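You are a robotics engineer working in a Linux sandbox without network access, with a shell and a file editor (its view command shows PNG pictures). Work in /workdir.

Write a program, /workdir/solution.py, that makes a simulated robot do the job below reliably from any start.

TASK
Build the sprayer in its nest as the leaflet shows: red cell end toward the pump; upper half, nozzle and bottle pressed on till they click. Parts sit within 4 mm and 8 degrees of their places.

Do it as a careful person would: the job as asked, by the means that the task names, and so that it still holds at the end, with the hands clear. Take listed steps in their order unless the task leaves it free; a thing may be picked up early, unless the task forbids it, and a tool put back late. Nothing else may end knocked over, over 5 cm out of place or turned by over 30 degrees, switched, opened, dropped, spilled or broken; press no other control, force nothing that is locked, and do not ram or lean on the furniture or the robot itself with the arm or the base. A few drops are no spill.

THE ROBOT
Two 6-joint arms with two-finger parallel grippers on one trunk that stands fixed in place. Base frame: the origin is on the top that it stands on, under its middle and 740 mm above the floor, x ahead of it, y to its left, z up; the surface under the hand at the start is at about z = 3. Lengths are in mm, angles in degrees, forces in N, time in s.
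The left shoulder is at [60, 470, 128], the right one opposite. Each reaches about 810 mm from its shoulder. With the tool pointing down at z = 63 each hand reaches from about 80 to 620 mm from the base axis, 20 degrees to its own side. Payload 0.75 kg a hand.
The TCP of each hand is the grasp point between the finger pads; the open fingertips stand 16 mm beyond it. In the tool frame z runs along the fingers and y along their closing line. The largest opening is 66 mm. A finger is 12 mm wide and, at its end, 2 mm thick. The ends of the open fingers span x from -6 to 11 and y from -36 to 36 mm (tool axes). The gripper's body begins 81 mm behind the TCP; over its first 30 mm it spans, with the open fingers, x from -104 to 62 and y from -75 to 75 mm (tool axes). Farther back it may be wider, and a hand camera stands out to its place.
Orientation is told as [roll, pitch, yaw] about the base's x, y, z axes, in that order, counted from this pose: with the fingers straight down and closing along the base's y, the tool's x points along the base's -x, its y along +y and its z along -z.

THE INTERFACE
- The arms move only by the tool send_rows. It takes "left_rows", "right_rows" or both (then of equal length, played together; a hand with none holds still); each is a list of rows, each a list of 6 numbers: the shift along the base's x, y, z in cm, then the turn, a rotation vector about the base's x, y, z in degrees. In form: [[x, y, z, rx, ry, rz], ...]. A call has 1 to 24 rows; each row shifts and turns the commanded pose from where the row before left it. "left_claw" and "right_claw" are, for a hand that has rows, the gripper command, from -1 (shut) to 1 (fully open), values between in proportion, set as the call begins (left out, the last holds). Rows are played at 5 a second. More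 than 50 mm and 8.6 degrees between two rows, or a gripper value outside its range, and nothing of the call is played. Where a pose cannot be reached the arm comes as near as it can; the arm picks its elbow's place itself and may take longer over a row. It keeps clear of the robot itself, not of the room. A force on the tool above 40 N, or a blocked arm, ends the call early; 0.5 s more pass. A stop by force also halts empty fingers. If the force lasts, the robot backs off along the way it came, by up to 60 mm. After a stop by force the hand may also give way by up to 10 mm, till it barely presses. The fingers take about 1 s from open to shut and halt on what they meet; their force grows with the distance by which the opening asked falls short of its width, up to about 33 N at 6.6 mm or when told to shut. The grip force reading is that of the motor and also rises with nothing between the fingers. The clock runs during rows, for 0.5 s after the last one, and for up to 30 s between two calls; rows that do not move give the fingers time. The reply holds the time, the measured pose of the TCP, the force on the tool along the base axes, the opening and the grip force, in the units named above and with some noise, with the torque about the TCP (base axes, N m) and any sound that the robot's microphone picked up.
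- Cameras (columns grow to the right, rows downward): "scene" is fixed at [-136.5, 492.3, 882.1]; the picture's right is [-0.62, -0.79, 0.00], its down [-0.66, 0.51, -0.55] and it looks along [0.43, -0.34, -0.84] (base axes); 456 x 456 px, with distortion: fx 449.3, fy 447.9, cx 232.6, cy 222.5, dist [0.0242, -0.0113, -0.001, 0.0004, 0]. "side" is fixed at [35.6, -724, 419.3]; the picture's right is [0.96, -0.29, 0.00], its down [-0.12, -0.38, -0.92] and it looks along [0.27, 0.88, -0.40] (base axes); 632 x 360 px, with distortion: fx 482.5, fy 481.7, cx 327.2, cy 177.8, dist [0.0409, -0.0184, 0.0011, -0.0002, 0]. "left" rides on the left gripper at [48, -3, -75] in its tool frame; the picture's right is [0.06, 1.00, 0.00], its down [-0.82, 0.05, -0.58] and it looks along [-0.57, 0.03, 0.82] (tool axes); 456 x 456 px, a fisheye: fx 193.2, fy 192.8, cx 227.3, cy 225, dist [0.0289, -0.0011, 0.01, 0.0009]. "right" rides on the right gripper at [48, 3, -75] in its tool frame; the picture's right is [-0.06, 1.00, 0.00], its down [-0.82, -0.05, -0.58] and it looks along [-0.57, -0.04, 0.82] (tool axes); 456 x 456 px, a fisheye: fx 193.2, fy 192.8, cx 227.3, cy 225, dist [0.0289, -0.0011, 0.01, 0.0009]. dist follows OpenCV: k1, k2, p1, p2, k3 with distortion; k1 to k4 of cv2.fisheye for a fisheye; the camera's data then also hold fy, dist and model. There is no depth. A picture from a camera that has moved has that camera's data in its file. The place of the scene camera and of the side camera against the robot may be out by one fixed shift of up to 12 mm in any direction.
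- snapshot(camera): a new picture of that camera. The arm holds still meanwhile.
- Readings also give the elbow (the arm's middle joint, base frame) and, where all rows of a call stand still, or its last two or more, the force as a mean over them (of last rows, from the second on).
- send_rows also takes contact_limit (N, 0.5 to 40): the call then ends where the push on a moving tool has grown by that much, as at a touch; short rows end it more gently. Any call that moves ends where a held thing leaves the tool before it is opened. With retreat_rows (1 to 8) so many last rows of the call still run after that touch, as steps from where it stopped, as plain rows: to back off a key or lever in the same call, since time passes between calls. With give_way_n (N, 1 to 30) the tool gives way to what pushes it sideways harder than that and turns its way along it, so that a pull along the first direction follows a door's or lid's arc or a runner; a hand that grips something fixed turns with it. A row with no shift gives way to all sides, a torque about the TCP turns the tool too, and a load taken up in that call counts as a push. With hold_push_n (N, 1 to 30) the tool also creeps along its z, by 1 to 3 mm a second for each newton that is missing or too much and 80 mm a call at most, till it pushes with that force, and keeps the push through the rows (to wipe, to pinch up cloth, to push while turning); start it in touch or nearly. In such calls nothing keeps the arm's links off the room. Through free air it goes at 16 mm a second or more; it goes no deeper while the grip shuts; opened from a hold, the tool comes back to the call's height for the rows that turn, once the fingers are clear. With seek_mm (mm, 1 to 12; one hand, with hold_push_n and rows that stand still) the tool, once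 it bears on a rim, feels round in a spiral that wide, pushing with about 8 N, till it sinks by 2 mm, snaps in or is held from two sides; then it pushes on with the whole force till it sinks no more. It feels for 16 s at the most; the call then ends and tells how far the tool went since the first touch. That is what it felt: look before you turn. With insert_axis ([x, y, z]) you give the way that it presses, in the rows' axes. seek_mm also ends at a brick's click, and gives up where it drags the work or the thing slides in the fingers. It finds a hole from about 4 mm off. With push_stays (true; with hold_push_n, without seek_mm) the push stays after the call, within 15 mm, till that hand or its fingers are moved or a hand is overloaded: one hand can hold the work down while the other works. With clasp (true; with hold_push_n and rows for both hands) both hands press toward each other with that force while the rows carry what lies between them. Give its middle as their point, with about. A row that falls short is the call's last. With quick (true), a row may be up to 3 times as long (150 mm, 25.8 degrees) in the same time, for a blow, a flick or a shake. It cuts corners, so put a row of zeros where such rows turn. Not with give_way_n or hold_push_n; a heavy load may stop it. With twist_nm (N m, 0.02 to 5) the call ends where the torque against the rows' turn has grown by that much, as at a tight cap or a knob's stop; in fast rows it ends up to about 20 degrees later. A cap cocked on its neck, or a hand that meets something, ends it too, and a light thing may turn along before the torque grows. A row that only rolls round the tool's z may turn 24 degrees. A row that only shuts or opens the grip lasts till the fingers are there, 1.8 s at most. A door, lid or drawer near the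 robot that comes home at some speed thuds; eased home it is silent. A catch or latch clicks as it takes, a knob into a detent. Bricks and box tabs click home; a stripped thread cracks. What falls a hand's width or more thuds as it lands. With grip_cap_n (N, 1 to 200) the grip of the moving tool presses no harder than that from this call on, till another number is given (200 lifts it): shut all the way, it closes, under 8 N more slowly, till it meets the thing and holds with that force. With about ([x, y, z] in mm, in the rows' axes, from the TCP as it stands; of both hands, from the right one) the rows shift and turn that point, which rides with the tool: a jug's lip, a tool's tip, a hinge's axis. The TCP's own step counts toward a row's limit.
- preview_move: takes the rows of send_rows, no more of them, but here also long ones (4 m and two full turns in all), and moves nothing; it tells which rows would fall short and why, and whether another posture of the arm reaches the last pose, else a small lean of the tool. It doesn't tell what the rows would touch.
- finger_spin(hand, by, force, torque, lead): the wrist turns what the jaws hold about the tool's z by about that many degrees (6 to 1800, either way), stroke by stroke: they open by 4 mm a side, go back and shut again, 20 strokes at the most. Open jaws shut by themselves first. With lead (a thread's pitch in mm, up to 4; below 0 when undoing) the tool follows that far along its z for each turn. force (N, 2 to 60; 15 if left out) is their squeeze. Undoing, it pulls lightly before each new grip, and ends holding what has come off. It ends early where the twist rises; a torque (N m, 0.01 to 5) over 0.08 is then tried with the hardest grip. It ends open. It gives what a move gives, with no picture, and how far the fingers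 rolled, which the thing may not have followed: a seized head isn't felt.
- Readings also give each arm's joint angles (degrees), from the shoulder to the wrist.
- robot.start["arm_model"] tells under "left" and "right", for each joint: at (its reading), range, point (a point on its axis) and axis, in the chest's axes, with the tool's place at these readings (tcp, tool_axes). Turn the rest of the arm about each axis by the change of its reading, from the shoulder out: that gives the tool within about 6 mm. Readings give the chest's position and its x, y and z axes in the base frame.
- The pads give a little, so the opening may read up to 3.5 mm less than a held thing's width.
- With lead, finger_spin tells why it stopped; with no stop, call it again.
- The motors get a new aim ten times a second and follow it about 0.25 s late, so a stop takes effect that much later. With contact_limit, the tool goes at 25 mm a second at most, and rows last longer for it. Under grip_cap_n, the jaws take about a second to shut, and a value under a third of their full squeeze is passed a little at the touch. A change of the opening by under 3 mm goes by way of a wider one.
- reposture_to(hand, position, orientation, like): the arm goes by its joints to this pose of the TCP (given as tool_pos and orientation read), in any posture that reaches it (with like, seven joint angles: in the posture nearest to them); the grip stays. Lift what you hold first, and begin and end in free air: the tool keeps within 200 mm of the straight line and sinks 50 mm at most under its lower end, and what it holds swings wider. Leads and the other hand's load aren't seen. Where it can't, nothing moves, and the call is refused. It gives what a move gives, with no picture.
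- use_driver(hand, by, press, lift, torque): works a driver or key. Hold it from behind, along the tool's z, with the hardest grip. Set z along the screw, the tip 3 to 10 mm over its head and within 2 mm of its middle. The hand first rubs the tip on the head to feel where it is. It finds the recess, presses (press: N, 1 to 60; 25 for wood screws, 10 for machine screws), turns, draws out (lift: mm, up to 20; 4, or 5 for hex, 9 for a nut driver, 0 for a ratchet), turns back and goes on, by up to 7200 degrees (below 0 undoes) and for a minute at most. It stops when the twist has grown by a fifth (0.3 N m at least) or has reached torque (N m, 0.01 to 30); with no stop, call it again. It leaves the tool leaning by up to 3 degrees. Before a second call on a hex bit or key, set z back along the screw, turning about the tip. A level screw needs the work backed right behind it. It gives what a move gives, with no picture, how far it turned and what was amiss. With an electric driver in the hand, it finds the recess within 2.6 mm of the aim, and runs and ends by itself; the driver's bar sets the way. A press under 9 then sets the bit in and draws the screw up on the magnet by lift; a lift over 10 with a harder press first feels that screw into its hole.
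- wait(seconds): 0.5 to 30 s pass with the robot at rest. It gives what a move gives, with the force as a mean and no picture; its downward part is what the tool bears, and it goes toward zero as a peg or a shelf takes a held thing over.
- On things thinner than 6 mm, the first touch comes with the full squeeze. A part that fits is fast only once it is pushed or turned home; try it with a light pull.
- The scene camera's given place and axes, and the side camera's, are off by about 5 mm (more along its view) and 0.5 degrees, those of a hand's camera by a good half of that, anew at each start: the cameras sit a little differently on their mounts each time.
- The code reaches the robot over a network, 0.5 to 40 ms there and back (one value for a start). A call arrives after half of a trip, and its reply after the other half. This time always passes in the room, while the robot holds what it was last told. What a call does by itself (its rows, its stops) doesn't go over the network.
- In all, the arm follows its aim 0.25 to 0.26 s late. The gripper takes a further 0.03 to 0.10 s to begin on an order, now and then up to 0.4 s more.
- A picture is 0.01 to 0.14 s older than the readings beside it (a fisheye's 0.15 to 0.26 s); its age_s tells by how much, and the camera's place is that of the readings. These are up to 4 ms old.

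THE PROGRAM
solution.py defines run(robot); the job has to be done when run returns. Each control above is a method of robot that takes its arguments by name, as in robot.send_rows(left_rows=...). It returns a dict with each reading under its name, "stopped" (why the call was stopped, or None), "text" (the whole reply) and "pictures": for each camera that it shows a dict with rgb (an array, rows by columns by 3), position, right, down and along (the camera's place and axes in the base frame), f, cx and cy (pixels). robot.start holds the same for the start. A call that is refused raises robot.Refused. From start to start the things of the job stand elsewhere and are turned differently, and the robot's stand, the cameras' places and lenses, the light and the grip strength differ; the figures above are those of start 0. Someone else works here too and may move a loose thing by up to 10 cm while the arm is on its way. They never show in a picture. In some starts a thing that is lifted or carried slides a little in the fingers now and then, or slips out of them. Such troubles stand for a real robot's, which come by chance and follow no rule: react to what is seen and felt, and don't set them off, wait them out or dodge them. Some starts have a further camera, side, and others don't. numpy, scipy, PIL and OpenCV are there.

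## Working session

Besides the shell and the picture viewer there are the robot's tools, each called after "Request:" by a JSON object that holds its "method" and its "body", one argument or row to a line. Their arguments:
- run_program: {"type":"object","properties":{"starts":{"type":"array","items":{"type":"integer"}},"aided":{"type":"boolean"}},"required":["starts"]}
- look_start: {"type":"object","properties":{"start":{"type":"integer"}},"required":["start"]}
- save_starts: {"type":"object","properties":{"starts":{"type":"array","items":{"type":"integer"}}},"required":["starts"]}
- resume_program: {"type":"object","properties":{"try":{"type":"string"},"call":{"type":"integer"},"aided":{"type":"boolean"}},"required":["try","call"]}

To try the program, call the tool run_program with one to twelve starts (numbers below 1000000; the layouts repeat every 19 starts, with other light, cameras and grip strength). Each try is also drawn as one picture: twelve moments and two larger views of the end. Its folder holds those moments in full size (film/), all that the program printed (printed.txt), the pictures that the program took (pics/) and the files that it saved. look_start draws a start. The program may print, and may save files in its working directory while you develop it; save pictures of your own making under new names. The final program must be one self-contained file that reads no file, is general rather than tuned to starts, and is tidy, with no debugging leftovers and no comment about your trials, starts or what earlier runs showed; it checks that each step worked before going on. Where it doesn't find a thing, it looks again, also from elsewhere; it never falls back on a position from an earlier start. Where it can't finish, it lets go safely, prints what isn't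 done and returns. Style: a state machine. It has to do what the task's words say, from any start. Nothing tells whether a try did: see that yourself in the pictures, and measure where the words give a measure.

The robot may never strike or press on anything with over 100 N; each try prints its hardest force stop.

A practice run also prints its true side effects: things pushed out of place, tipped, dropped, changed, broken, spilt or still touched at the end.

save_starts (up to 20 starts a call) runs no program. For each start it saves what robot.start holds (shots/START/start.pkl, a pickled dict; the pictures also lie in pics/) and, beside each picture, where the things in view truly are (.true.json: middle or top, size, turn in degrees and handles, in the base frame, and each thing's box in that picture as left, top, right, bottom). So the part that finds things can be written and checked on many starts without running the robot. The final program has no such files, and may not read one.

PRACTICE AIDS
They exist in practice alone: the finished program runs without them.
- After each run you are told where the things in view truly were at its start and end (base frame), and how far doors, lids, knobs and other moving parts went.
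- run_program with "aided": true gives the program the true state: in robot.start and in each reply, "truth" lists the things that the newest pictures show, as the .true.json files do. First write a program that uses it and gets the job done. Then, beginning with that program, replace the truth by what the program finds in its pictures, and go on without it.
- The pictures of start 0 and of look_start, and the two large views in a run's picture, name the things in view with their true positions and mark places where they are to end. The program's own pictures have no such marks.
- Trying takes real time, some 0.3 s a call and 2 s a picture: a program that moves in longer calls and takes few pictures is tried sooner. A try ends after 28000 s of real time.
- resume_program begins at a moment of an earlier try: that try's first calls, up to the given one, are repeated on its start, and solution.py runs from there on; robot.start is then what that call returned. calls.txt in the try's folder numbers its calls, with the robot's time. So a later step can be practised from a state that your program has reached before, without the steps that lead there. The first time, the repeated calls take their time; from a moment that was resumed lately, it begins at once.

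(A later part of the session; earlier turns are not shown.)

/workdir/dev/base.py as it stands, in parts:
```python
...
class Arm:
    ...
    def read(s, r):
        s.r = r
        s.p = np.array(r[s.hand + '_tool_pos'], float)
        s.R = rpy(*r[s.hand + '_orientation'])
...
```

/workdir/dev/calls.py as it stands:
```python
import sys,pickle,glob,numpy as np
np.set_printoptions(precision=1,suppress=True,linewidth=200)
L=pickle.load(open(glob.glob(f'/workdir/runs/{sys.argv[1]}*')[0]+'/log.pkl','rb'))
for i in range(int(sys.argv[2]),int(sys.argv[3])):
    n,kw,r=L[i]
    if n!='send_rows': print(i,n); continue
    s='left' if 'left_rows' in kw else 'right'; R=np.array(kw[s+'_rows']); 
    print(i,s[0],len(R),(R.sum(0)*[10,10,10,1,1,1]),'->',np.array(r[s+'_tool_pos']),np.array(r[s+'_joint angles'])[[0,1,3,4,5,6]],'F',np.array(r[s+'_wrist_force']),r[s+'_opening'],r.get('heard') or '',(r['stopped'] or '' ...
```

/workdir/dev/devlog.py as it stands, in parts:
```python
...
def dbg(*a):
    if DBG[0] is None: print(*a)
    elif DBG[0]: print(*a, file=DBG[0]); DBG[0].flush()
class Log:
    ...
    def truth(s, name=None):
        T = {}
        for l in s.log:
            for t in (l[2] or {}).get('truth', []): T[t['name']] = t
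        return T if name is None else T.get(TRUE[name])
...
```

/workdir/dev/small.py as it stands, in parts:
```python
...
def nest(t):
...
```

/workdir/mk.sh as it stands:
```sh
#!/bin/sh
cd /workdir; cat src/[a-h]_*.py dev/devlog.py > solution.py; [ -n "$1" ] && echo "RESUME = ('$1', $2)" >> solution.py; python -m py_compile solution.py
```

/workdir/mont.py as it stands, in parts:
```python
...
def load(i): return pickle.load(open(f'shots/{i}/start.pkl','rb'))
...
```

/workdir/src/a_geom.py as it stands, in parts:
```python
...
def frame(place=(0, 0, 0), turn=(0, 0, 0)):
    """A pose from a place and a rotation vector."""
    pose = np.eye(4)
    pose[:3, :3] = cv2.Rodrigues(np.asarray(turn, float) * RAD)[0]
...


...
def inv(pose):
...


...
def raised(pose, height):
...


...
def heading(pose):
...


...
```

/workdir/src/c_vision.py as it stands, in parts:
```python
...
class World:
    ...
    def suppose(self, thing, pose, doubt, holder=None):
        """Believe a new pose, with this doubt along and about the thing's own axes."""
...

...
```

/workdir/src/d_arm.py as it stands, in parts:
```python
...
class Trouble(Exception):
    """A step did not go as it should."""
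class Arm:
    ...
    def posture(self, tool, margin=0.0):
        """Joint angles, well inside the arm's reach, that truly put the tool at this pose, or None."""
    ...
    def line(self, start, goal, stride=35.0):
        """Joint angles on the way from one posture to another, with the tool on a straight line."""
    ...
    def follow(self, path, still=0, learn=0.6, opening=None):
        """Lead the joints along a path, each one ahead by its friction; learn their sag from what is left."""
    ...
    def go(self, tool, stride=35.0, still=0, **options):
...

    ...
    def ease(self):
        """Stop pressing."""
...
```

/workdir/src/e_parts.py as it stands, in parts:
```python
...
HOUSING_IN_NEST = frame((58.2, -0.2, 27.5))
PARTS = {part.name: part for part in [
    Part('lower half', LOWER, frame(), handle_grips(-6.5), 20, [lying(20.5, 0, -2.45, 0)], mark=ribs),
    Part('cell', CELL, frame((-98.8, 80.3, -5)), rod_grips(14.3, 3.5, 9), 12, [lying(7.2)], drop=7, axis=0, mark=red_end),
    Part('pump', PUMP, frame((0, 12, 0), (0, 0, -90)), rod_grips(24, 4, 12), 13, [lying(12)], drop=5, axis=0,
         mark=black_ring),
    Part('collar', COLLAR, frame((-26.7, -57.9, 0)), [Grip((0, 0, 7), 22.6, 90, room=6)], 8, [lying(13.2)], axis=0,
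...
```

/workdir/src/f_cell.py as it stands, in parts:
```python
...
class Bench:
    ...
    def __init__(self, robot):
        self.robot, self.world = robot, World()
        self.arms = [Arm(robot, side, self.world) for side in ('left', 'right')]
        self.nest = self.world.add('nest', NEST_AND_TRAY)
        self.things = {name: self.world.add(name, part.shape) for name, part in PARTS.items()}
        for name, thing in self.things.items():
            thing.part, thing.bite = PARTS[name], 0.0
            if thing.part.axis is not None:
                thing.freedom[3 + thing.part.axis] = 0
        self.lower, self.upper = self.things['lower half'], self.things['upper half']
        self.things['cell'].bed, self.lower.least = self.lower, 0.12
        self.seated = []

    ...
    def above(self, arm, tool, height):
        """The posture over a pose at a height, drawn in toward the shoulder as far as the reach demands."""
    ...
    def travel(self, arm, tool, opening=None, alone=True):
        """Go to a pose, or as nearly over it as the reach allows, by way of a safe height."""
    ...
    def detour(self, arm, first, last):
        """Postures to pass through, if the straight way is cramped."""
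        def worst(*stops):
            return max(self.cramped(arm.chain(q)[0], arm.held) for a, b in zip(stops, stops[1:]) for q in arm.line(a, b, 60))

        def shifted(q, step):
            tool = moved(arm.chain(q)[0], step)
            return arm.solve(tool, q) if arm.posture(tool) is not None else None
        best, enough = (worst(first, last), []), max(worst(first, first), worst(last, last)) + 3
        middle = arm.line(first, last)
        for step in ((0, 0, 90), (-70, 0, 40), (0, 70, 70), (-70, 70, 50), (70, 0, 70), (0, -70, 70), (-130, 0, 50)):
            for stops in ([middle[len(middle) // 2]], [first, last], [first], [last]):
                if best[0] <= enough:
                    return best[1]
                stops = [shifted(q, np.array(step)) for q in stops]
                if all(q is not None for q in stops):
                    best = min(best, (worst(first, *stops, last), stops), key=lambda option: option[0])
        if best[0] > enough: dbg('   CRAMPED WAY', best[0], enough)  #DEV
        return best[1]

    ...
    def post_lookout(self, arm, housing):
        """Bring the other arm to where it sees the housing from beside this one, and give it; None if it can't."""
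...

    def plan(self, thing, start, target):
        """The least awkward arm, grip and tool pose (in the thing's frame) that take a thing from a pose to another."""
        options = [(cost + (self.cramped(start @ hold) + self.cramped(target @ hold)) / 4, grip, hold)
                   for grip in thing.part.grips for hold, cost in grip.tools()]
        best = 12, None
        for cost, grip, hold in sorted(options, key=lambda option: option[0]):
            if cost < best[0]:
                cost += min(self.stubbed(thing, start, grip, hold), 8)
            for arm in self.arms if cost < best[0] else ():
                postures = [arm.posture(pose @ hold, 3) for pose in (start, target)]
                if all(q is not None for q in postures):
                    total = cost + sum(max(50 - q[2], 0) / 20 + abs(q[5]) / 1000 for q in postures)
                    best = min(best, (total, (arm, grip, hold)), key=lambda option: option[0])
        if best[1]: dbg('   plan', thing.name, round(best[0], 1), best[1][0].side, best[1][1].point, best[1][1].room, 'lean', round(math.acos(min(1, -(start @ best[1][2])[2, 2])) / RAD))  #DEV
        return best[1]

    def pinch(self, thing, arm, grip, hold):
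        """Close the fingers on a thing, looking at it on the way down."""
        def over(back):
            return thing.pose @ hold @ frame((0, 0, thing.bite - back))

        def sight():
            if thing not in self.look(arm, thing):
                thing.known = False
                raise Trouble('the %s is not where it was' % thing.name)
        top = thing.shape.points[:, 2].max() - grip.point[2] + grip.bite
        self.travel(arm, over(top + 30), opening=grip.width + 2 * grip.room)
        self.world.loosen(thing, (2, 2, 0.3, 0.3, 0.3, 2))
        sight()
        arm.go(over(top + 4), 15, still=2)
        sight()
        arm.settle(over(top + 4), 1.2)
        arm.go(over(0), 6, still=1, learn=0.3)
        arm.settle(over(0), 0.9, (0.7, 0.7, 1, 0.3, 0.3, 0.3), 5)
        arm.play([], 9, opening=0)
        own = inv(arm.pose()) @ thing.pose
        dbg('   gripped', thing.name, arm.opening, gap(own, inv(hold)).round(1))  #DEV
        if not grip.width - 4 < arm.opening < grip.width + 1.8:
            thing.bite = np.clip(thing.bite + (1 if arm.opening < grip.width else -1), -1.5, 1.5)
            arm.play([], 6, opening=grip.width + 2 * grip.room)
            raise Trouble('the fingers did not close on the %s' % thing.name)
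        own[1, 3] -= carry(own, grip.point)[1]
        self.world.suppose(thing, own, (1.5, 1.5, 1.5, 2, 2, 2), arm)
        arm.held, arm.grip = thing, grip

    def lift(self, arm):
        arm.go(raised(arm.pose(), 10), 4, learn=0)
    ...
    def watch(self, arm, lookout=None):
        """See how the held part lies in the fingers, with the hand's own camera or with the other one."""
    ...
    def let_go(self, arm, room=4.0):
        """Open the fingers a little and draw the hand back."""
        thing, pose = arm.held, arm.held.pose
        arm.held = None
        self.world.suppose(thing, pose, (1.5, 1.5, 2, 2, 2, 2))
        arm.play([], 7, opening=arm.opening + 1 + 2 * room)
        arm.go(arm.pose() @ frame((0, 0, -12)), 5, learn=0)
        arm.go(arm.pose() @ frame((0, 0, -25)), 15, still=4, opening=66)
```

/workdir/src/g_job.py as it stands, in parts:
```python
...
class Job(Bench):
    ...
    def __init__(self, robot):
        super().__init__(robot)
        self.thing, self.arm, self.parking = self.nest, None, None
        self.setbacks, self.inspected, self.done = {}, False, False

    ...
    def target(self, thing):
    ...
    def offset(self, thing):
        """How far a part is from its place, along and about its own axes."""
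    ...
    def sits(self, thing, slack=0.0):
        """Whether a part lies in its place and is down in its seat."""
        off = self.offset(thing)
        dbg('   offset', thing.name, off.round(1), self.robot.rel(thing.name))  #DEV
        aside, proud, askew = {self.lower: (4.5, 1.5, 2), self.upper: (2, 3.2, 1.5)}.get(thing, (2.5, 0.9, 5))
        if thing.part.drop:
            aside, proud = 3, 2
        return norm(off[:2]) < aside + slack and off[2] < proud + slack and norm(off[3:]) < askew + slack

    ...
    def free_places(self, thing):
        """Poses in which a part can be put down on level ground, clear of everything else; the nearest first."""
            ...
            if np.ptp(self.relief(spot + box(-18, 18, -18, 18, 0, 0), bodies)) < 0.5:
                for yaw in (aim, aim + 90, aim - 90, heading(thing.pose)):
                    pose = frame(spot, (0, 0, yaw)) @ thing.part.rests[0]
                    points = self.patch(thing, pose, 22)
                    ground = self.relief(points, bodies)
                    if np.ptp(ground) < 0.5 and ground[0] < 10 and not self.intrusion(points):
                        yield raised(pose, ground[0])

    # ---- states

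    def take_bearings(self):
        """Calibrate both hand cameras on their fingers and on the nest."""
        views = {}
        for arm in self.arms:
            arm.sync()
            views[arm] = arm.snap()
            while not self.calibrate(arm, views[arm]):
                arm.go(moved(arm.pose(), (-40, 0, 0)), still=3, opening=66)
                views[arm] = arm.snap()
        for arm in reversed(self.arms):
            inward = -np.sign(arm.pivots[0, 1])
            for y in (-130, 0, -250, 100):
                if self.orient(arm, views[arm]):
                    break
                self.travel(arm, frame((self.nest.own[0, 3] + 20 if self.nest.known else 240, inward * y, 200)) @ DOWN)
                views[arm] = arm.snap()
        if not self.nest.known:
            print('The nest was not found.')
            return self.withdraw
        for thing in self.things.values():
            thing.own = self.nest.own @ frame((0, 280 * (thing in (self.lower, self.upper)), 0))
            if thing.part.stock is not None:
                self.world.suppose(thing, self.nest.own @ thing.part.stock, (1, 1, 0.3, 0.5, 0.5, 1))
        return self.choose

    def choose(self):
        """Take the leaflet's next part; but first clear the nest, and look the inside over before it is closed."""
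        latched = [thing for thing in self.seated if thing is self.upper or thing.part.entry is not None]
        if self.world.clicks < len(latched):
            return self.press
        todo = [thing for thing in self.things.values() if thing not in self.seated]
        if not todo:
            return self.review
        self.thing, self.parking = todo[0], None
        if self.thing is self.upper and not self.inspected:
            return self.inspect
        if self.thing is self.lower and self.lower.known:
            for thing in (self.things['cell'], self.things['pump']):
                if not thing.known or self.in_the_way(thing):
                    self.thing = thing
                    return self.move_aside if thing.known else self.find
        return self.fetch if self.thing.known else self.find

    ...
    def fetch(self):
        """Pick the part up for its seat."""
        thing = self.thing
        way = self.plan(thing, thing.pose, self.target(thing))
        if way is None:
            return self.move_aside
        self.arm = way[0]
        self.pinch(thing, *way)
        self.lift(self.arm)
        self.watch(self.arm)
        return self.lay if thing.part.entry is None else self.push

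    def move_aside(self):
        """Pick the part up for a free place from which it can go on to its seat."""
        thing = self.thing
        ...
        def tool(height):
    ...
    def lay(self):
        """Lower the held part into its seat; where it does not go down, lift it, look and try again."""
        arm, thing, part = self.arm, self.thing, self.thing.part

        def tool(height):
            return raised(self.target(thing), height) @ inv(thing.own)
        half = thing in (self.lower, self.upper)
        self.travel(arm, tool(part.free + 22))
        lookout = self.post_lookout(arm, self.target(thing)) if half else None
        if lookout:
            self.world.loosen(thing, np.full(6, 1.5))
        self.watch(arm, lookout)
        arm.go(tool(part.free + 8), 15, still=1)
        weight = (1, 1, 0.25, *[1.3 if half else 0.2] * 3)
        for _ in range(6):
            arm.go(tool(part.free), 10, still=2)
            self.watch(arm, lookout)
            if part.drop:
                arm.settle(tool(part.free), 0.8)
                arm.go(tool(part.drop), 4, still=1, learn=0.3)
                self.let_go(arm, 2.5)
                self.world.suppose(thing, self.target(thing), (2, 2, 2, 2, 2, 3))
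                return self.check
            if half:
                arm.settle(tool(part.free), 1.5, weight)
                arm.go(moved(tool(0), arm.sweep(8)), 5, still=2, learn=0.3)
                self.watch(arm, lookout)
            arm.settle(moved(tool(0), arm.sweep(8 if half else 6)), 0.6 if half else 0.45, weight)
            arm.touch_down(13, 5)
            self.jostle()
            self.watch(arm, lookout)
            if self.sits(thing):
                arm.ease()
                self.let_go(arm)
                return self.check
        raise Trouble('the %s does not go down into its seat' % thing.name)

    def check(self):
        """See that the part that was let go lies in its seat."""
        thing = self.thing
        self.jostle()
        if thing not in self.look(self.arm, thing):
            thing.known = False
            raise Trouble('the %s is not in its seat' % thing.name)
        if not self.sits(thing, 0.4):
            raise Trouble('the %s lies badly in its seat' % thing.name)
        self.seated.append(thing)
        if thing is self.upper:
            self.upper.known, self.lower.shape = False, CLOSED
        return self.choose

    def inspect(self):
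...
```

```bash
cd /workdir; cat exp16.py | tail -40; python dev/calls.py 032_start24 368 386 | cut -c1-200; python - <<'E'
import pickle,numpy as np
s=pickle.load(open('/workdir/shots/0/start.pkl','rb'))
print(s['arm_model']['right'])
T=pickle.load(open('/workdir/dev/truth.pkl','rb'))
print(type(T))
for k in range(19):
    t={x['name']:x for x in (T[k] if isinstance(T[k],list) else T[k].values())}
    print(k,*['%s %s %s|'%(n[:5],[round(c) for c in t[n]['centre'][:2]],round(t[n]['yaw'])) for n in ('lower housing half','upper housing half','purple battery cell','sprayer pump') if n in t])
E
```

```text
def run(robot):
    robot = Log(robot); b = Job(robot); DBG[0] = False; b.take_bearings(); out = []
    for a in b.arms[::-1]:
        s = np.sign(a.pivots[0, 1]); b.travel(a, frame((220, s * 60, 90)) @ DOWN)
        for yaw in (0, 90, -90, 180):
            for ang, z in ((0, 15), (s * 50, 15), (0, 95)):
                R = 200; start = a.chain(a.aim)[0]; t0 = frame((R * math.cos(ang * RAD), R * math.sin(ang * RAD), z), (0, 0, yaw - (yaw == 180) * s * -10)) @ DOWN
                rows = [(gap(t0, start) * [.1, .1, .1, 1, 1, 1]).tolist()] + [[-.7 * math.cos(ang * RAD), -.7 * math.sin(ang * RAD), 0, 0, 0, 0]] * 22
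                r = robot.preview_move(**{a.side + '_rows': rows}); out.append((a.side, yaw, ang, z, r))
    a = b.arms[1]; b.send_home(b.arms[0]); tool = a.chain(a.aim)[0]; print(a.aim - a.q)
    e = Rotation.from_matrix((tool @ DOWN)[:3, :3]).as_euler('xyz', degrees=True)
    r = robot.reposture_to(hand='right', position=tool[:3, 3].tolist(), orientation=e.tolist()); a.take(r); print(a.aim - a.q, r['text'][:300])
    a.go(frame((300, -200, 120), (0, 0, 40)) @ DOWN, still=3, learn=0); print(a.aim - a.q)
    pickle.dump(out, open('probe.pkl', 'wb')); print(out[0][-1]['text'][:900], list(out[0][-1]))
368 l 11 [-102.3  275.1   91.6    1.6  -14.8    4.7] -> [248.7 377.2 174.7] [ 27.  -28.3 127.1  -0.9  80.2  29.8] F [ 2.9 -1.6  1.7] 66.0  
369 r 24 [ -88.3 -344.7  -78.    -9.5   43.7   98.9] -> [ 259.1 -393.3   71.1] [   9.8    6.6  122.9   12.1   86.9 -155.9] F [1.5 1.2 2.9] 32.1  
370 r 3 [ -0.2   0.  -21.8   0.1   0.    0.2] -> [ 257.8 -394.    48.7] [   9.8    9.2  124.7   12.1   82.4 -157.2] F [1.9 0.1 2.6] 32.1  
371 snapshot
372 l 3 [0. 0. 0. 0. 0. 0.] -> [247.2 378.3 173.8] [ 27.  -28.4 127.4  -0.9  80.3  29.8] F [ 2.6 -1.8  1.6] 66.0  
373 r 3 [0. 0. 0. 0. 0. 0.] -> [ 257.5 -394.1   48.4] [   9.8    9.3  124.7   12.1   82.3 -157.2] F [0.7 1.2 2.5] 32.1  
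374 r 6 [ 4.9 -1.  31.4 -0.5 -2.1 -0.2] -> [ 258.5 -394.2   72.8] [   9.7    5.9  123.2   11.8   86.7 -156.1] F [ 0.2  0.7 -3.8] 32.1  
375 r 24 [   9.4   37.1   78.   -45.2  -40.2 -123.6] -> [ 271.3 -358.5  153.2] [ 30.9 -21.2 126.   -3.7  74.8   4.6] F [3.9 1.4 1.6] 65.7  
376 r 3 [0. 0. 0. 0. 0. 0.] -> [ 271.2 -358.5  153.1] [ 30.9 -21.2 126.   -3.8  74.8   4.6] F [3.5 1.9 1.1] 65.7  
377 snapshot
378 r 24 [-95.3 -25.9 -86.8  44.6  39.8 126.5] -> [ 182.3 -382.2   93.2] [  18.6  -11.9  137.    12.8   85.2 -143.6] F [2.  0.6 0.8] 32.0  
379 reposture_to
380 l 3 [0. 0. 0. 0. 0. 0.] -> [246.6 379.  173.6] [ 26.9 -28.5 127.5  -1.   80.4  29.7] F [ 1.8 -0.6  0.1] 66.0  
381 r 3 [0. 0. 0. 0. 0. 0.] -> [ 182.  -382.4   92.9] [  18.6  -11.9  137.1   12.8   85.2 -143.6] F [0.5 0.3 3. ] 32.0  
382 r 4 [ -4.8  -1.3 -43.2   4.9   1.    4.9] -> [ 177.2 -385.1   52.5] [  17.2   -5.9  141.5   14.    76.3 -154.1] F [1.3 0.3 2.7] 32.0  
383 snapshot
384 r 5 [-14.7   5.  -22.4   0.4   0.2   0.7] -> [ 172.5 -381.8   43.5] [  18.3   -4.6  142.7   14.6   73.9 -154.4] F [0.6 1.  2.7] 32.0  
385 reposture_to
{'at': [53.23, 22.53, 0.0, 60.95, -0.03, 97.28, 52.93], 'range': [[-175.0, 175.0], [-104.0, 70.0], [0.0, 0.0], [2.0, 178.0], [-175.0, 175.0], [-105.0, 126.0], [-175.0, 175.0]], 'point': [[60.0, -470.0, -48.0], [60.0, -470.0, 0.0], [60.0, -470.0, 0.0], [161.8, -333.8, 254.3], [280.7, -174.7, 277.0], [340.2, -95.1, 288.4], [339.4, -96.2, 183.6]], 'axis': [[0.0, 0.0, 1.0], [-0.801, 0.5986, 0.0], [0.0, 0.0, 0.0], [-0.801, 0.5986, 0.0], [0.5948, 0.7958, 0.1135], [-0.801, 0.5987, -0.0005], [-0.0076, -0.011, -0.9999]], 'slides': [False, False, False, False, False, False, False], 'tcp': [338.7, -97.3, 88.6], 'tool_axes': [[-1.0, -0.0044, 0.0069], [-0.0044, 0.9999, -0.0109], [-0.0068, -0.011, -0.9999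]]}
<class 'dict'>
0 lower [160, 267] -68| upper [445, 387] -85| purpl [309, 49] -113| spray [370, -110] -8|
1 lower [142, 186] -64| upper [470, 399] 76| purpl [303, -473] -128| spray [96, -175] 114|
2 lower [178, 266] -66| upper [491, 354] 136| purpl [299, 99] 109| spray [124, -123] 116|
3 lower [207, 248] -96| upper [448, 301] 175| purpl [276, -406] -86| spray [154, -172] 110|
4 lower [136, 232] -82| upper [389, 254] -8| purpl [240, -54] 10| spray [136, -8] 155|
5 lower [367, 294] -101| upper [644, 303] 29| purpl [227, -377] 74| spray [370, -22] 140|
6 lower [172, 238] -101| upper [493, 312] -157| purpl [267, -75] -67| spray [142, -83] -90|
7 lower [104, 238] -85| upper [420, 294] -71| purpl [255, 95] 41| spray [311, 57] 91|
8 lower [203, 250] -105| upper [497, 308] 134| purpl [214, 17] 146| spray [243, -83] -33|
9 lower [21, 251] -69| upper [351, 405] -139| purpl [120, 7] 76| spray [149, -106] 28|
10 lower [163, 250] -59| upper [482, 336] 66| purpl [337, -168] -40| spray [345, -429] 30|
11 lower [259, 277] -96| upper [544, 235] 91| purpl [286, -7] 163| spray [360, -369] 90|
12 lower [345, 250] -55| upper [611, 258] 81| purpl [293, -87] 179| spray [99, -108] -34|
13 lower [175, 196] -53| upper [437, 384] 104| purpl [172, 33] 86| spray [119, -49] -68|
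14 lower [219, 317] -98| upper [468, 330] 22| purpl [181, -362] -112| spray [267, -96] -116|
15 lower [141, 260] -71| upper [504, 313] 22| purpl [267, -357] -45| spray [200, -77] 127|
16 lower [222, 252] -76| upper [479, 363] 97| purpl [344, -112] -134| spray [269, -192] 89|
17 lower [277, 322] -112| upper [527, 366] -89| purpl [440, -129] -79| spray [357, 67] 143|
18 lower [314, 220] -117| upper [590, 349] -153| purpl [218, -239] 59| spray [424, -482] -145|
```

```bash
cd /workdir; python - <<'E'
import re
def sub(f,a,b,n=1):
    s=open(f).read(); assert s.count(a)>=1,(f,a); open(f,'w').write(s.replace(a,b) if n==0 else s.replace(a,b,n))
F='src/f_cell.py'; G='src/g_job.py'
sub(F,"thing.part, thing.bite = PARTS[name], 0.0","thing.part, thing.bite, thing.tried = PARTS[name], 0.0, []")
sub(F,'''    def plan(self, thing, start, target):
        """The least awkward arm, grip and tool pose (in the thing's frame) that take a thing from a pose to another."""''',
'''    def plan(self, thing, start, target):
        """The least awkward way to take a thing from a pose to another: its cost, and the arm, the grip and the
        tool's pose in the thing's frame. Ways like those that have failed cost more.
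        """''')
sub(F,'''                    total = cost + sum(max(50 - q[2], 0) / 20 + abs(q[5]) / 1000 for q in postures)
''','''                    total = cost + sum(max(50 - q[2], 0) / 20 + max(q[2] - 132, 0) / 5 + abs(q[5]) / 1000 for q in postures)
                    total += sum(2 for q in postures for old in thing.tried if np.abs(q - old).max() < 8)
''')
sub(F,"        return best[1]\n\n    def pinch","        return best\n\n    def pinch")
sub(F,"        if best[1]: dbg('   plan', thing.name","        if best[1] and start is thing.own: dbg('   plan', thing.name")
sub(F,'''        self.travel(arm, over(top + 30), opening=grip.width + 2 * grip.room)
''','''        thing.tried.append(arm.posture(thing.pose @ hold))
        self.travel(arm, over(top + 30), opening=grip.width + 2 * grip.room)
''')
sub(F,'''                thing.known = False
                raise Trouble('the %s is not where it was' % thing.name)''','''                thing.known, thing.tried = False, []
                raise Trouble('the %s is not where it was' % thing.name)''')
sub(F,"        arm.held, arm.grip = thing, grip\n","        arm.held, arm.grip = thing, grip\n        thing.tried.pop()\n")
sub(F,'''        arm.go(arm.pose() @ frame((0, 0, -12)), 5, learn=0)
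        arm.go(arm.pose() @ frame((0, 0, -25)), 15, still=4, opening=66)''','''        arm.follow(arm.line(arm.q, self.above(arm, arm.pose() @ frame((0, 0, -12)), 0), 5), learn=0)
        arm.follow(arm.line(arm.q, self.above(arm, arm.pose() @ frame((0, 0, -25)), 0), 15), still=4, opening=66)''')
sub(G,'''            thing.own = self.nest.own @ frame((0, 280 * (thing in (self.lower, self.upper)), 0))
            if thing.part.stock is not None:
                self.world.suppose(thing, self.nest.own @ thing.part.stock, (1, 1, 0.3, 0.5, 0.5, 1))
''','''            thing.own = self.nest.own @ frame((0, 280 * (thing in (self.lower, self.upper)), 0))
''')
sub(G,'''        latched = [thing''','''        for thing in self.stocked:
            self.world.suppose(thing, self.nest.own @ thing.part.stock, (1, 1, 0.3, 0.5, 0.5, 1))
        latched = [thing''')
sub(G,'''        self.setbacks, self.inspected''','''        self.stocked = [thing for thing in self.things.values() if thing.part.stock is not None]
        self.setbacks, self.inspected''')
sub(G,'''        way = self.plan(thing, thing.pose, self.target(thing))
        if way is None:
            return self.move_aside
        self.arm = way[0]
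        self.pinch(thing, *way)
        self.lift(self.arm)
        self.watch(self.arm)
        return self.lay if thing.part.entry is None else self.push
''','''        self.stocked = [other for other in self.stocked if other is not thing]
        cost, way = self.plan(thing, thing.pose, self.target(thing))
        if cost > 4 and self.relay(thing)[0] + 2 < min(cost, 11):
            return self.move_aside
        if way is None:
            raise Trouble('the %s lies where no hand can take it' % thing.name)
        self.pick_up(thing, way)
        return self.lay if thing.part.entry is None else self.push
''')
sub(G,'''        thing = self.thing
        for _, pose in zip(range(60), self.free_places(thing)):
            way = self.plan(thing, pose, self.target(thing)) and self.plan(thing, thing.pose, pose)
            if way:
                self.arm, self.parking = way[0], pose
                self.pinch(thing, *way)
                self.lift(self.arm)
                self.watch(self.arm)
                return self.park
        print('The %s lies where no hand can take it.' % thing.name)
        return self.withdraw
''','''        _, way, self.parking = self.relay(self.thing)
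        if way is None:
            raise Trouble('the %s cannot be moved to a free place' % self.thing.name)
        self.pick_up(self.thing, way)
        return self.park
''')
sub(G,'''    # ---- states
''','''    def relay(self, thing):
        """The best free place to put a part down at on its way to its seat: the cost, the way there, the pose."""
        best = 12, None, None
        for number, pose in zip(range(60), self.free_places(thing)):
            onward = self.plan(thing, pose, self.target(thing))[0] + number / 30
            if onward < best[0]:
                cost, way = self.plan(thing, thing.pose, pose)
                best = min(best, (cost + onward, way, pose), key=lambda option: option[0])
            if best[0] < 1 + number / 8:
                break
        return best

    def pick_up(self, thing, way):
        self.arm = way[0]
        self.pinch(thing, *way)
        self.lift(self.arm)
        self.watch(self.arm)

    # ---- states
''')
sub(G,'''        lookout = self.post_lookout(arm, self.target(thing)) if half else None
''','''        lookout = self.post_lookout(arm, self.target(thing)) if thing is self.upper else None
''')
sub(G,'''        for _ in range(6):
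            arm.go(tool(part.free), 10, still=2)''','''        for _ in range(8):
            arm.go(tool(part.free), 10, still=2)''')
sub(G,'''            return raised(self.target(thing), height) @ inv(thing.own)
        half =''','''            return raised(self.target(thing) @ frame(allowance), height) @ inv(thing.own)
        allowance = np.zeros(3)
        half =''')
sub(G,'''            if self.sits(thing):
                arm.ease()
                self.let_go(arm)
                return self.check
''','''            if self.sits(thing, 4 * (thing is self.lower)):
                arm.ease()
                self.let_go(arm)
                return self.check
            allowance[:2] = np.clip(allowance[:2] - 0.4 * self.offset(thing)[:2], -2, 2)
''')
sub(G,"{self.lower: (4.5, 1.5, 2), self.upper: (2, 3.2, 1.5)}.get(thing, (2.5, 0.9, 5))","{self.lower: (4.5, 2.2, 2), self.upper: (2, 3.2, 1.5)}.get(thing, (2.5, 1.1, 5))")
sub(G,'''        self.seated.append(thing)
        if thing is self.upper:''','''        self.seated.append(thing)
        if thing is self.lower:
            thing.freedom = np.array([1, 1, 0, 0, 0, 1.0])
            self.world.suppose(thing, frame((*thing.own[:2, 3], HOUSING_IN_NEST[2, 3]), (0, 0, heading(thing.own))), np.ones(6))
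        if thing is self.upper:''')
sub(G,"if not self.sits(thing, 0.4):","if not self.sits(thing, 0.5):")
E
./mk.sh
```

```text
(no output)
```

Request:
{"method": "run_program", "body": {
  "starts": [20,22,23,24,25,27],
  "aided": true
}}

```text
start 20: the program ran to its end; ended at 661 s after 547 calls; force stops 0; side effects: none; picture: runs/033_start20/film.png
truly, at the start (base frame, mm): lower housing half middle [142.0, 186.0, 8.0], turned -64.0 degrees; sprayer pump middle [96.0, -175.0, 12.0], turned 114.0 degrees; purple battery cell middle [303.0, -473.0, 7.0], turned -128.0 degrees; flanged bottle collar middle [230.0, -261.0, 20.0], turned -90.0 degrees; black-keyed switch panel middle [395.0, -225.0, 23.0], turned 0.0 degrees; muzzle plate middle [395.0, -301.0, 23.0], turned 0.0 degrees; upper housing half middle [470.0, 398.0, 10.0], turned 76.0 degrees; spray nozzle middle [334.0, -327.0, 15.0], turned 0.0 degrees; sprayer bottle middle [239.0, -322.0, 24.0], turned -90.0 degrees; sprayer leaflet middle [560.0, -91.0, 133.0], turned -92.0 degrees
truly, at the end (base frame, mm): lower housing half middle [284.0, -18.0, 18.0], turned -89.0 degrees; sprayer pump middle [343.0, -20.0, 28.0], turned -88.0 degrees; purple battery cell middle [244.0, 63.0, 23.0], turned -90.0 degrees; flanged bottle collar middle [317.0, -75.0, 28.0], turned -89.0 degrees; black-keyed switch panel middle [341.0, 77.0, 28.0], turned 1.0 degrees; muzzle plate middle [345.0, -116.0, 28.0], turned 1.0 degrees; upper housing half middle [284.0, -18.0, 38.0], turned -89.0 degrees; spray nozzle middle [345.0, -125.0, 27.0], turned -1.0 degrees; sprayer bottle middle [272.0, -76.0, 27.0], turned -89.0 degrees; sprayer leaflet middle [560.0, -91.0,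 133.0], turned -92.0 degrees
truly, parts that move: door lever turns from 0 (shut) to 40 (open) degrees: -0 at the start, -0 to -0 on the way, -0 at the end
Setback: the right arm was stopped: stopped in row 3 (right hand): the held thing left the tool; the commanded pose is now the measured one
Setback: the muzzle plate does not go down into its seat
Setback: the upper half lies badly in its seat
Setback: the upper half lies badly in its seat
The sprayer is built.

start 22: the program ran to its end; ended at 727 s after 690 calls; force stops 0; side effects: none; picture: runs/033_start22/film.png
truly, at the start (base frame, mm): lower housing half middle [207.0, 248.0, 8.0], turned -96.0 degrees; sprayer pump middle [154.0, -172.0, 18.0], turned 110.0 degrees; purple battery cell middle [276.0, -406.0, 7.0], turned -86.0 degrees; flanged bottle collar middle [130.0, -261.0, 20.0], turned -90.0 degrees; black-keyed switch panel middle [295.0, -224.0, 23.0], turned 0.0 degrees; muzzle plate middle [295.0, -301.0, 23.0], turned 0.0 degrees; upper housing half middle [448.0, 301.0, 10.0], turned 175.0 degrees; spray nozzle middle [234.0, -327.0, 15.0], turned 0.0 degrees; sprayer bottle middle [139.0, -322.0, 24.0], turned -90.0 degrees; sprayer leaflet middle [468.0, -129.0, 133.0], turned -93.0 degrees
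truly, at the end (base frame, mm): lower housing half middle [184.0, -21.0, 18.0], turned -90.0 degrees; sprayer pump middle [243.0, -24.0, 28.0], turned -90.0 degrees; purple battery cell middle [144.0, 59.0, 23.0], turned -91.0 degrees; flanged bottle collar middle [216.0, -79.0, 28.0], turned -90.0 degrees; black-keyed switch panel middle [133.0, -75.0, 25.0], turned 0.0 degrees; muzzle plate middle [243.0, -120.0, 28.0], turned 0.0 degrees; upper housing half middle [448.0, 301.0, 10.0], turned 175.0 degrees; spray nozzle middle [234.0, -327.0, 15.0], turned 0.0 degrees; sprayer bottle middle [139.0, -322.0, 24.0], turned -90.0 degrees; sprayer leaflet middle [468.0, -129.0, 133.0], turned -93.0 degrees
Setback: the lower half does not lie in the fingers as it should
Setback: the lower half lies badly in its seat
Setback: the switch panel does not go down into its seat
Setback: the switch panel does not go down into its seat
Setback: the switch panel does not go down into its seat
Setback: the switch panel does not go down into its seat
Not done: switch panel, upper half, nozzle, bottle

start 23: the program ran to its end; ended at 486 s after 382 calls; force stops 0; side effects: none; picture: runs/033_start23/film.png
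truly, at the start (base frame, mm): lower housing half middle [136.0, 232.0, 8.0], turned -82.0 degrees; sprayer pump middle [136.0, -8.0, 20.0], turned 155.0 degrees; purple battery cell middle [240.0, -54.0, 15.0], turned 10.0 degrees; flanged bottle collar middle [180.0, -261.0, 20.0], turned -90.0 degrees; black-keyed switch panel middle [345.0, -225.0, 23.0], turned 0.0 degrees; muzzle plate middle [345.0, -301.0, 23.0], turned 0.0 degrees; upper housing half middle [389.0, 254.0, 10.0], turned -8.0 degrees; spray nozzle middle [284.0, -327.0, 15.0], turned 0.0 degrees; sprayer bottle middle [189.0, -322.0, 24.0], turned -90.0 degrees; sprayer leaflet middle [513.0, -187.0, 133.0], turned -87.0 degrees
truly, at the end (base frame, mm): lower housing half middle [234.0, -18.0, 18.0], turned -89.0 degrees; sprayer pump middle [293.0, -19.0, 28.0], turned -89.0 degrees; purple battery cell middle [194.0, 62.0, 23.0], turned -88.0 degrees; flanged bottle collar middle [267.0, -75.0, 28.0], turned -90.0 degrees; black-keyed switch panel middle [292.0, 76.0, 28.0], turned 1.0 degrees; muzzle plate middle [295.0, -116.0, 28.0], turned 1.0 degrees; upper housing half middle [233.0, -18.0, 38.0], turned -89.0 degrees; spray nozzle middle [295.0, -126.0, 28.0], turned -1.0 degrees; sprayer bottle middle [222.0, -76.0, 27.0], turned -90.0 degrees; sprayer leaflet middle [513.0, -187.0, 133.0], turned -87.0 degrees
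Setback: the cell is not where it was
The sprayer is built.

start 24: the program ran to its end; ended at 764 s after 699 calls; force stops 0; side effects: none; picture: runs/033_start24/film.png
truly, at the start (base frame, mm): lower housing half middle [367.0, 294.0, 8.0], turned -101.0 degrees; sprayer pump middle [370.0, -22.0, 20.0], turned 140.0 degrees; purple battery cell middle [227.0, -378.0, 7.0], turned 74.0 degrees; flanged bottle collar middle [280.0, -211.0, 20.0], turned -90.0 degrees; black-keyed switch panel middle [445.0, -175.0, 23.0], turned 0.0 degrees; muzzle plate middle [445.0, -251.0, 23.0], turned 0.0 degrees; upper housing half middle [644.0, 303.0, 10.0], turned 29.0 degrees; spray nozzle middle [384.0, -277.0, 15.0], turned 0.0 degrees; sprayer bottle middle [289.0, -272.0, 24.0], turned -90.0 degrees; sprayer leaflet middle [634.0, -70.0, 133.0], turned -90.0 degrees
truly, at the end (base frame, mm): lower housing half middle [334.0, 31.0, 18.0], turned -90.0 degrees; sprayer pump middle [394.0, 30.0, 28.0], turned -90.0 degrees; purple battery cell middle [294.0, 113.0, 23.0], turned -91.0 degrees; flanged bottle collar middle [367.0, -27.0, 28.0], turned -90.0 degrees; black-keyed switch panel middle [445.0, -175.0, 23.0], turned 0.0 degrees; muzzle plate middle [300.0, -59.0, 15.0], turned -1.0 degrees; upper housing half middle [644.0, 303.0, 10.0], turned 29.0 degrees; spray nozzle middle [384.0, -277.0, 15.0], turned 0.0 degrees; sprayer bottle middle [289.0, -272.0, 24.0], turned -90.0 degrees
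Setback: the muzzle plate does not go down into its seat
Setback: the muzzle plate does not go down into its seat
Setback: the muzzle plate does not go down into its seat
Setback: the muzzle plate does not go down into its seat
Not done: muzzle plate, switch panel, upper half, nozzle, bottle

start 25: the program ran to its end; ended at 653 s after 547 calls; force stops 0; side effects: none; picture: runs/033_start25/film.png
truly, at the start (base frame, mm): lower housing half middle [172.0, 238.0, 8.0], turned -101.0 degrees; sprayer pump middle [142.0, -83.0, 12.0], turned -90.0 degrees; purple battery cell middle [267.0, -75.0, 15.0], turned -67.0 degrees; flanged bottle collar middle [230.0, -261.0, 20.0], turned -90.0 degrees; black-keyed switch panel middle [395.0, -224.0, 23.0], turned 0.0 degrees; muzzle plate middle [395.0, -301.0, 23.0], turned 0.0 degrees; upper housing half middle [493.0, 312.0, 10.0], turned -157.0 degrees; spray nozzle middle [334.0, -327.0, 15.0], turned 0.0 degrees; sprayer bottle middle [239.0, -322.0, 24.0], turned -90.0 degrees; sprayer leaflet middle [577.0, -99.0, 133.0], turned -91.0 degrees
truly, at the end (base frame, mm): lower housing half middle [267.0, 4.0, 25.0], turned -68.0 degrees; sprayer pump middle [323.0, 23.0, 31.0], turned -68.0 degrees; purple battery cell middle [201.0, 67.0, 35.0], turned -68.0 degrees; flanged bottle collar middle [233.0, 30.0, 22.0], turned -31.0 degrees; black-keyed switch panel middle [288.0, 113.0, 35.0], turned 22.0 degrees; muzzle plate middle [361.0, -151.0, 17.0], turned -3.0 degrees; upper housing half middle [151.0, -2.0, 41.0], turned -22.0 degrees; spray nozzle middle [362.0, -141.0, 17.0], turned -4.0 degrees; sprayer bottle middle [94.0, -69.0, 34.0], turned -10.0 degrees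; sprayer leaflet middle [577.0, -99.0, 133.0], turned -91.0 degrees
Setback: the lower half lies badly in its seat
Setback: the switch panel lies badly in its seat
Setback: the bottle does not lie in the fingers as it should
Setback: the bottle does not lie in the fingers as it should
Setback: the bottle does not lie in the fingers as it should
Setback: the bottle does not lie in the fingers as it should
Not done: bottle

start 27: the program ran to its end; ended at 446 s after 391 calls; force stops 0; side effects: none; picture: runs/033_start27/film.png
truly, at the start (base frame, mm): lower housing half middle [203.0, 250.0, 8.0], turned -105.0 degrees; sprayer pump middle [243.0, -83.0, 20.0], turned -33.0 degrees; purple battery cell middle [214.0, 17.0, 15.0], turned 146.0 degrees; flanged bottle collar middle [230.0, -261.0, 20.0], turned -90.0 degrees; black-keyed switch panel middle [395.0, -224.0, 23.0], turned 0.0 degrees; muzzle plate middle [395.0, -301.0, 23.0], turned 0.0 degrees; upper housing half middle [497.0, 308.0, 10.0], turned 134.0 degrees; spray nozzle middle [334.0, -327.0, 15.0], turned 0.0 degrees; sprayer bottle middle [239.0, -322.0, 24.0], turned -90.0 degrees; sprayer leaflet middle [569.0, -91.0, 133.0], turned -87.0 degrees
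truly, at the end (base frame, mm): lower housing half middle [284.0, -18.0, 18.0], turned -89.0 degrees; sprayer pump middle [343.0, -20.0, 28.0], turned -89.0 degrees; purple battery cell middle [244.0, 62.0, 23.0], turned -91.0 degrees; flanged bottle collar middle [318.0, -75.0, 28.0], turned -89.0 degrees; black-keyed switch panel middle [231.0, -76.0, 25.0], turned 2.0 degrees; muzzle plate middle [344.0, -116.0, 28.0], turned 1.0 degrees; upper housing half middle [497.0, 308.0, 10.0], turned 134.0 degrees; spray nozzle middle [334.0, -327.0, 15.0], turned 0.0 degrees; sprayer bottle middle [239.0, -322.0, 24.0], turned -90.0 degrees; sprayer leaflet middle [569.0, -91.0, 133.0], turned -87.0 degrees
Setback: the muzzle plate does not go down into its seat
Setback: a pose is out of the right arm's reach
Setback: a pose is out of the right arm's reach
Setback: a pose is out of the right arm's reach
Setback: a pose is out of the right arm's reach
Not done: switch panel, upper half, nozzle, bottle
```

```bash
cd /workdir; grep -n "STATE\|SETBACK\|HEARD" runs/033_start25/dbg.txt | tail -32 | cut -c1-120 | tr '\n' ';'; echo; awk '/STATE fetch bottle/{f=1} f' runs/033_start25/dbg.txt | cut -c1-170 | head -70
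```

```text
298:STATE choose switch panel call 396;299:STATE inspect upper half call 396;306:STATE choose upper half call 399;307:STATE find upper half call 399;315:STATE choose upper half call 404;316:STATE fetch upper half call 404;324:STATE lay upper half call 414;337:   HEARD snap 1;341:STATE check upper half call 451;344:STATE choose upper half call 452;345:STATE fetch nozzle call 452;353:STATE push nozzle call 463;368:   HEARD snap 2;370:STATE release nozzle call 485;375:STATE choose nozzle call 491;376:STATE fetch bottle call 491;384:STATE push bottle call 500;398:   HEARD snap 3;400:STATE release bottle call 517;402:SETBACK the bottle does not lie in the fingers as it should;403:STATE recover bottle call 519;404:STATE push bottle call 522;405:   HEARD pop 2;408:SETBACK the bottle does not lie in the fingers as it should;409:STATE recover bottle call 526;410:STATE push bottle call 529;413:SETBACK the bottle does not lie in the fingers as it should;414:STATE recover bottle call 533;415:STATE push bottle call 536;418:SETBACK the bottle does not lie in the fingers as it should;419:STATE withdraw bottle call 540;420:   HEARD pop 1;
STATE fetch bottle call 491
   plan bottle 2.2 right (-5, 0, 0) 9.0 lean 20
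   look 493 r nest 0.85/0.40 bottle 1.00/1.00
   look 495 r nest 0.85/0.37 bottle 1.00/1.00
   settle 0 [-0.4  0.2 -0.2 -0.  -0.1  0.3]
   settle 0 [ 0.2 -0.4 -0.4 -0.1  0.3  0.1]
   gripped bottle 34.2 [-0.6  0.1 -0.5 -0.1  0.1  0. ]
   look 500 r nest 0.81/0.26 bottle 0.86/0.82
STATE push bottle call 500
   look 502 r nest 0.95/0.24 lower half 0.52/0.31 bottle 0.60/0.70
   look 504 r nest 0.98/0.21 lower half 0.45/0.27 bottle 0.66/0.71
   settle 2 [ 0.8  0.2  0.9 -0.  -0.1 -0. ]
   look 508 r nest 0.97/0.21 lower half 0.43/0.24 bottle 0.60/0.73
   settle 1 [-0.2 -0.3  0.3 -0.1 -0.1 -0.1]
   offset bottle [-22.9   0.3  -0.3   0.    0.1   0.1] T [249, -77, 27] -88 91 [7, 46]
   push [-21.7   0.4  -0.2  -0.    0.    0.3] [-4.5 -5.8  1.6]
   push [-16.4   0.5   0.1  -0.   -0.1   0.2] [-4.9 -6.3  1.1]
   push [-11.    0.2  -0.2  -0.    0.2  -0.1] [-4.8 -6.4  1.4]
   push [-8.1  0.2 -0.3 -0.   0.2 -0. ] [-5.3 -6.7  1.7]
   push [-3.7  0.1 -0.2 -0.  -0.   0.1] [-5.4 -6.2  2.1]
   push [-1.4 -0.2 -0.4 -0.  -0.   0. ] [-5.3 -6.1  1.5]
   push [-0.5 -0.1 -0.4 -0.   0.1  0.1] [-5.9 -7.1  0.5]
   HEARD snap 3
   push [ 0.5  0.5  0.3 -0.   0.2 -0. ] [-6.9 -7.5  1.8]
STATE release bottle call 517
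   look 519 r nest 0.98/0.18 lower half 0.48/0.26 bottle 0.42/0.63
SETBACK the bottle does not lie in the fingers as it should
STATE recover bottle call 519
STATE push bottle call 522
   HEARD pop 2
   look 524 r nest 0.64/0.23 lower half 0.09/0.31 bottle 0.52/0.73
   look 526 r nest 0.65/0.21 lower half 0.10/0.27 bottle 0.43/0.71
SETBACK the bottle does not lie in the fingers as it should
STATE recover bottle call 526
STATE push bottle call 529
   look 531 r nest 0.60/0.24 lower half 0.14/0.33 bottle 0.54/0.71
   look 533 r nest 0.66/0.22 lower half 0.03/0.26 bottle 0.45/0.74
SETBACK the bottle does not lie in the fingers as it should
STATE recover bottle call 533
STATE push bottle call 536
   look 538 r nest 0.63/0.25 lower half 0.13/0.31 bottle 0.52/0.72
   look 540 r nest 0.68/0.23 lower half 0.09/0.26 bottle 0.45/0.72
SETBACK the bottle does not lie in the fingers as it should
STATE withdraw bottle call 540
   HEARD pop 1
   touch 0.3 F 6.1 12.72 lag 1.2
END calls 548 real 820 cpu 31
```

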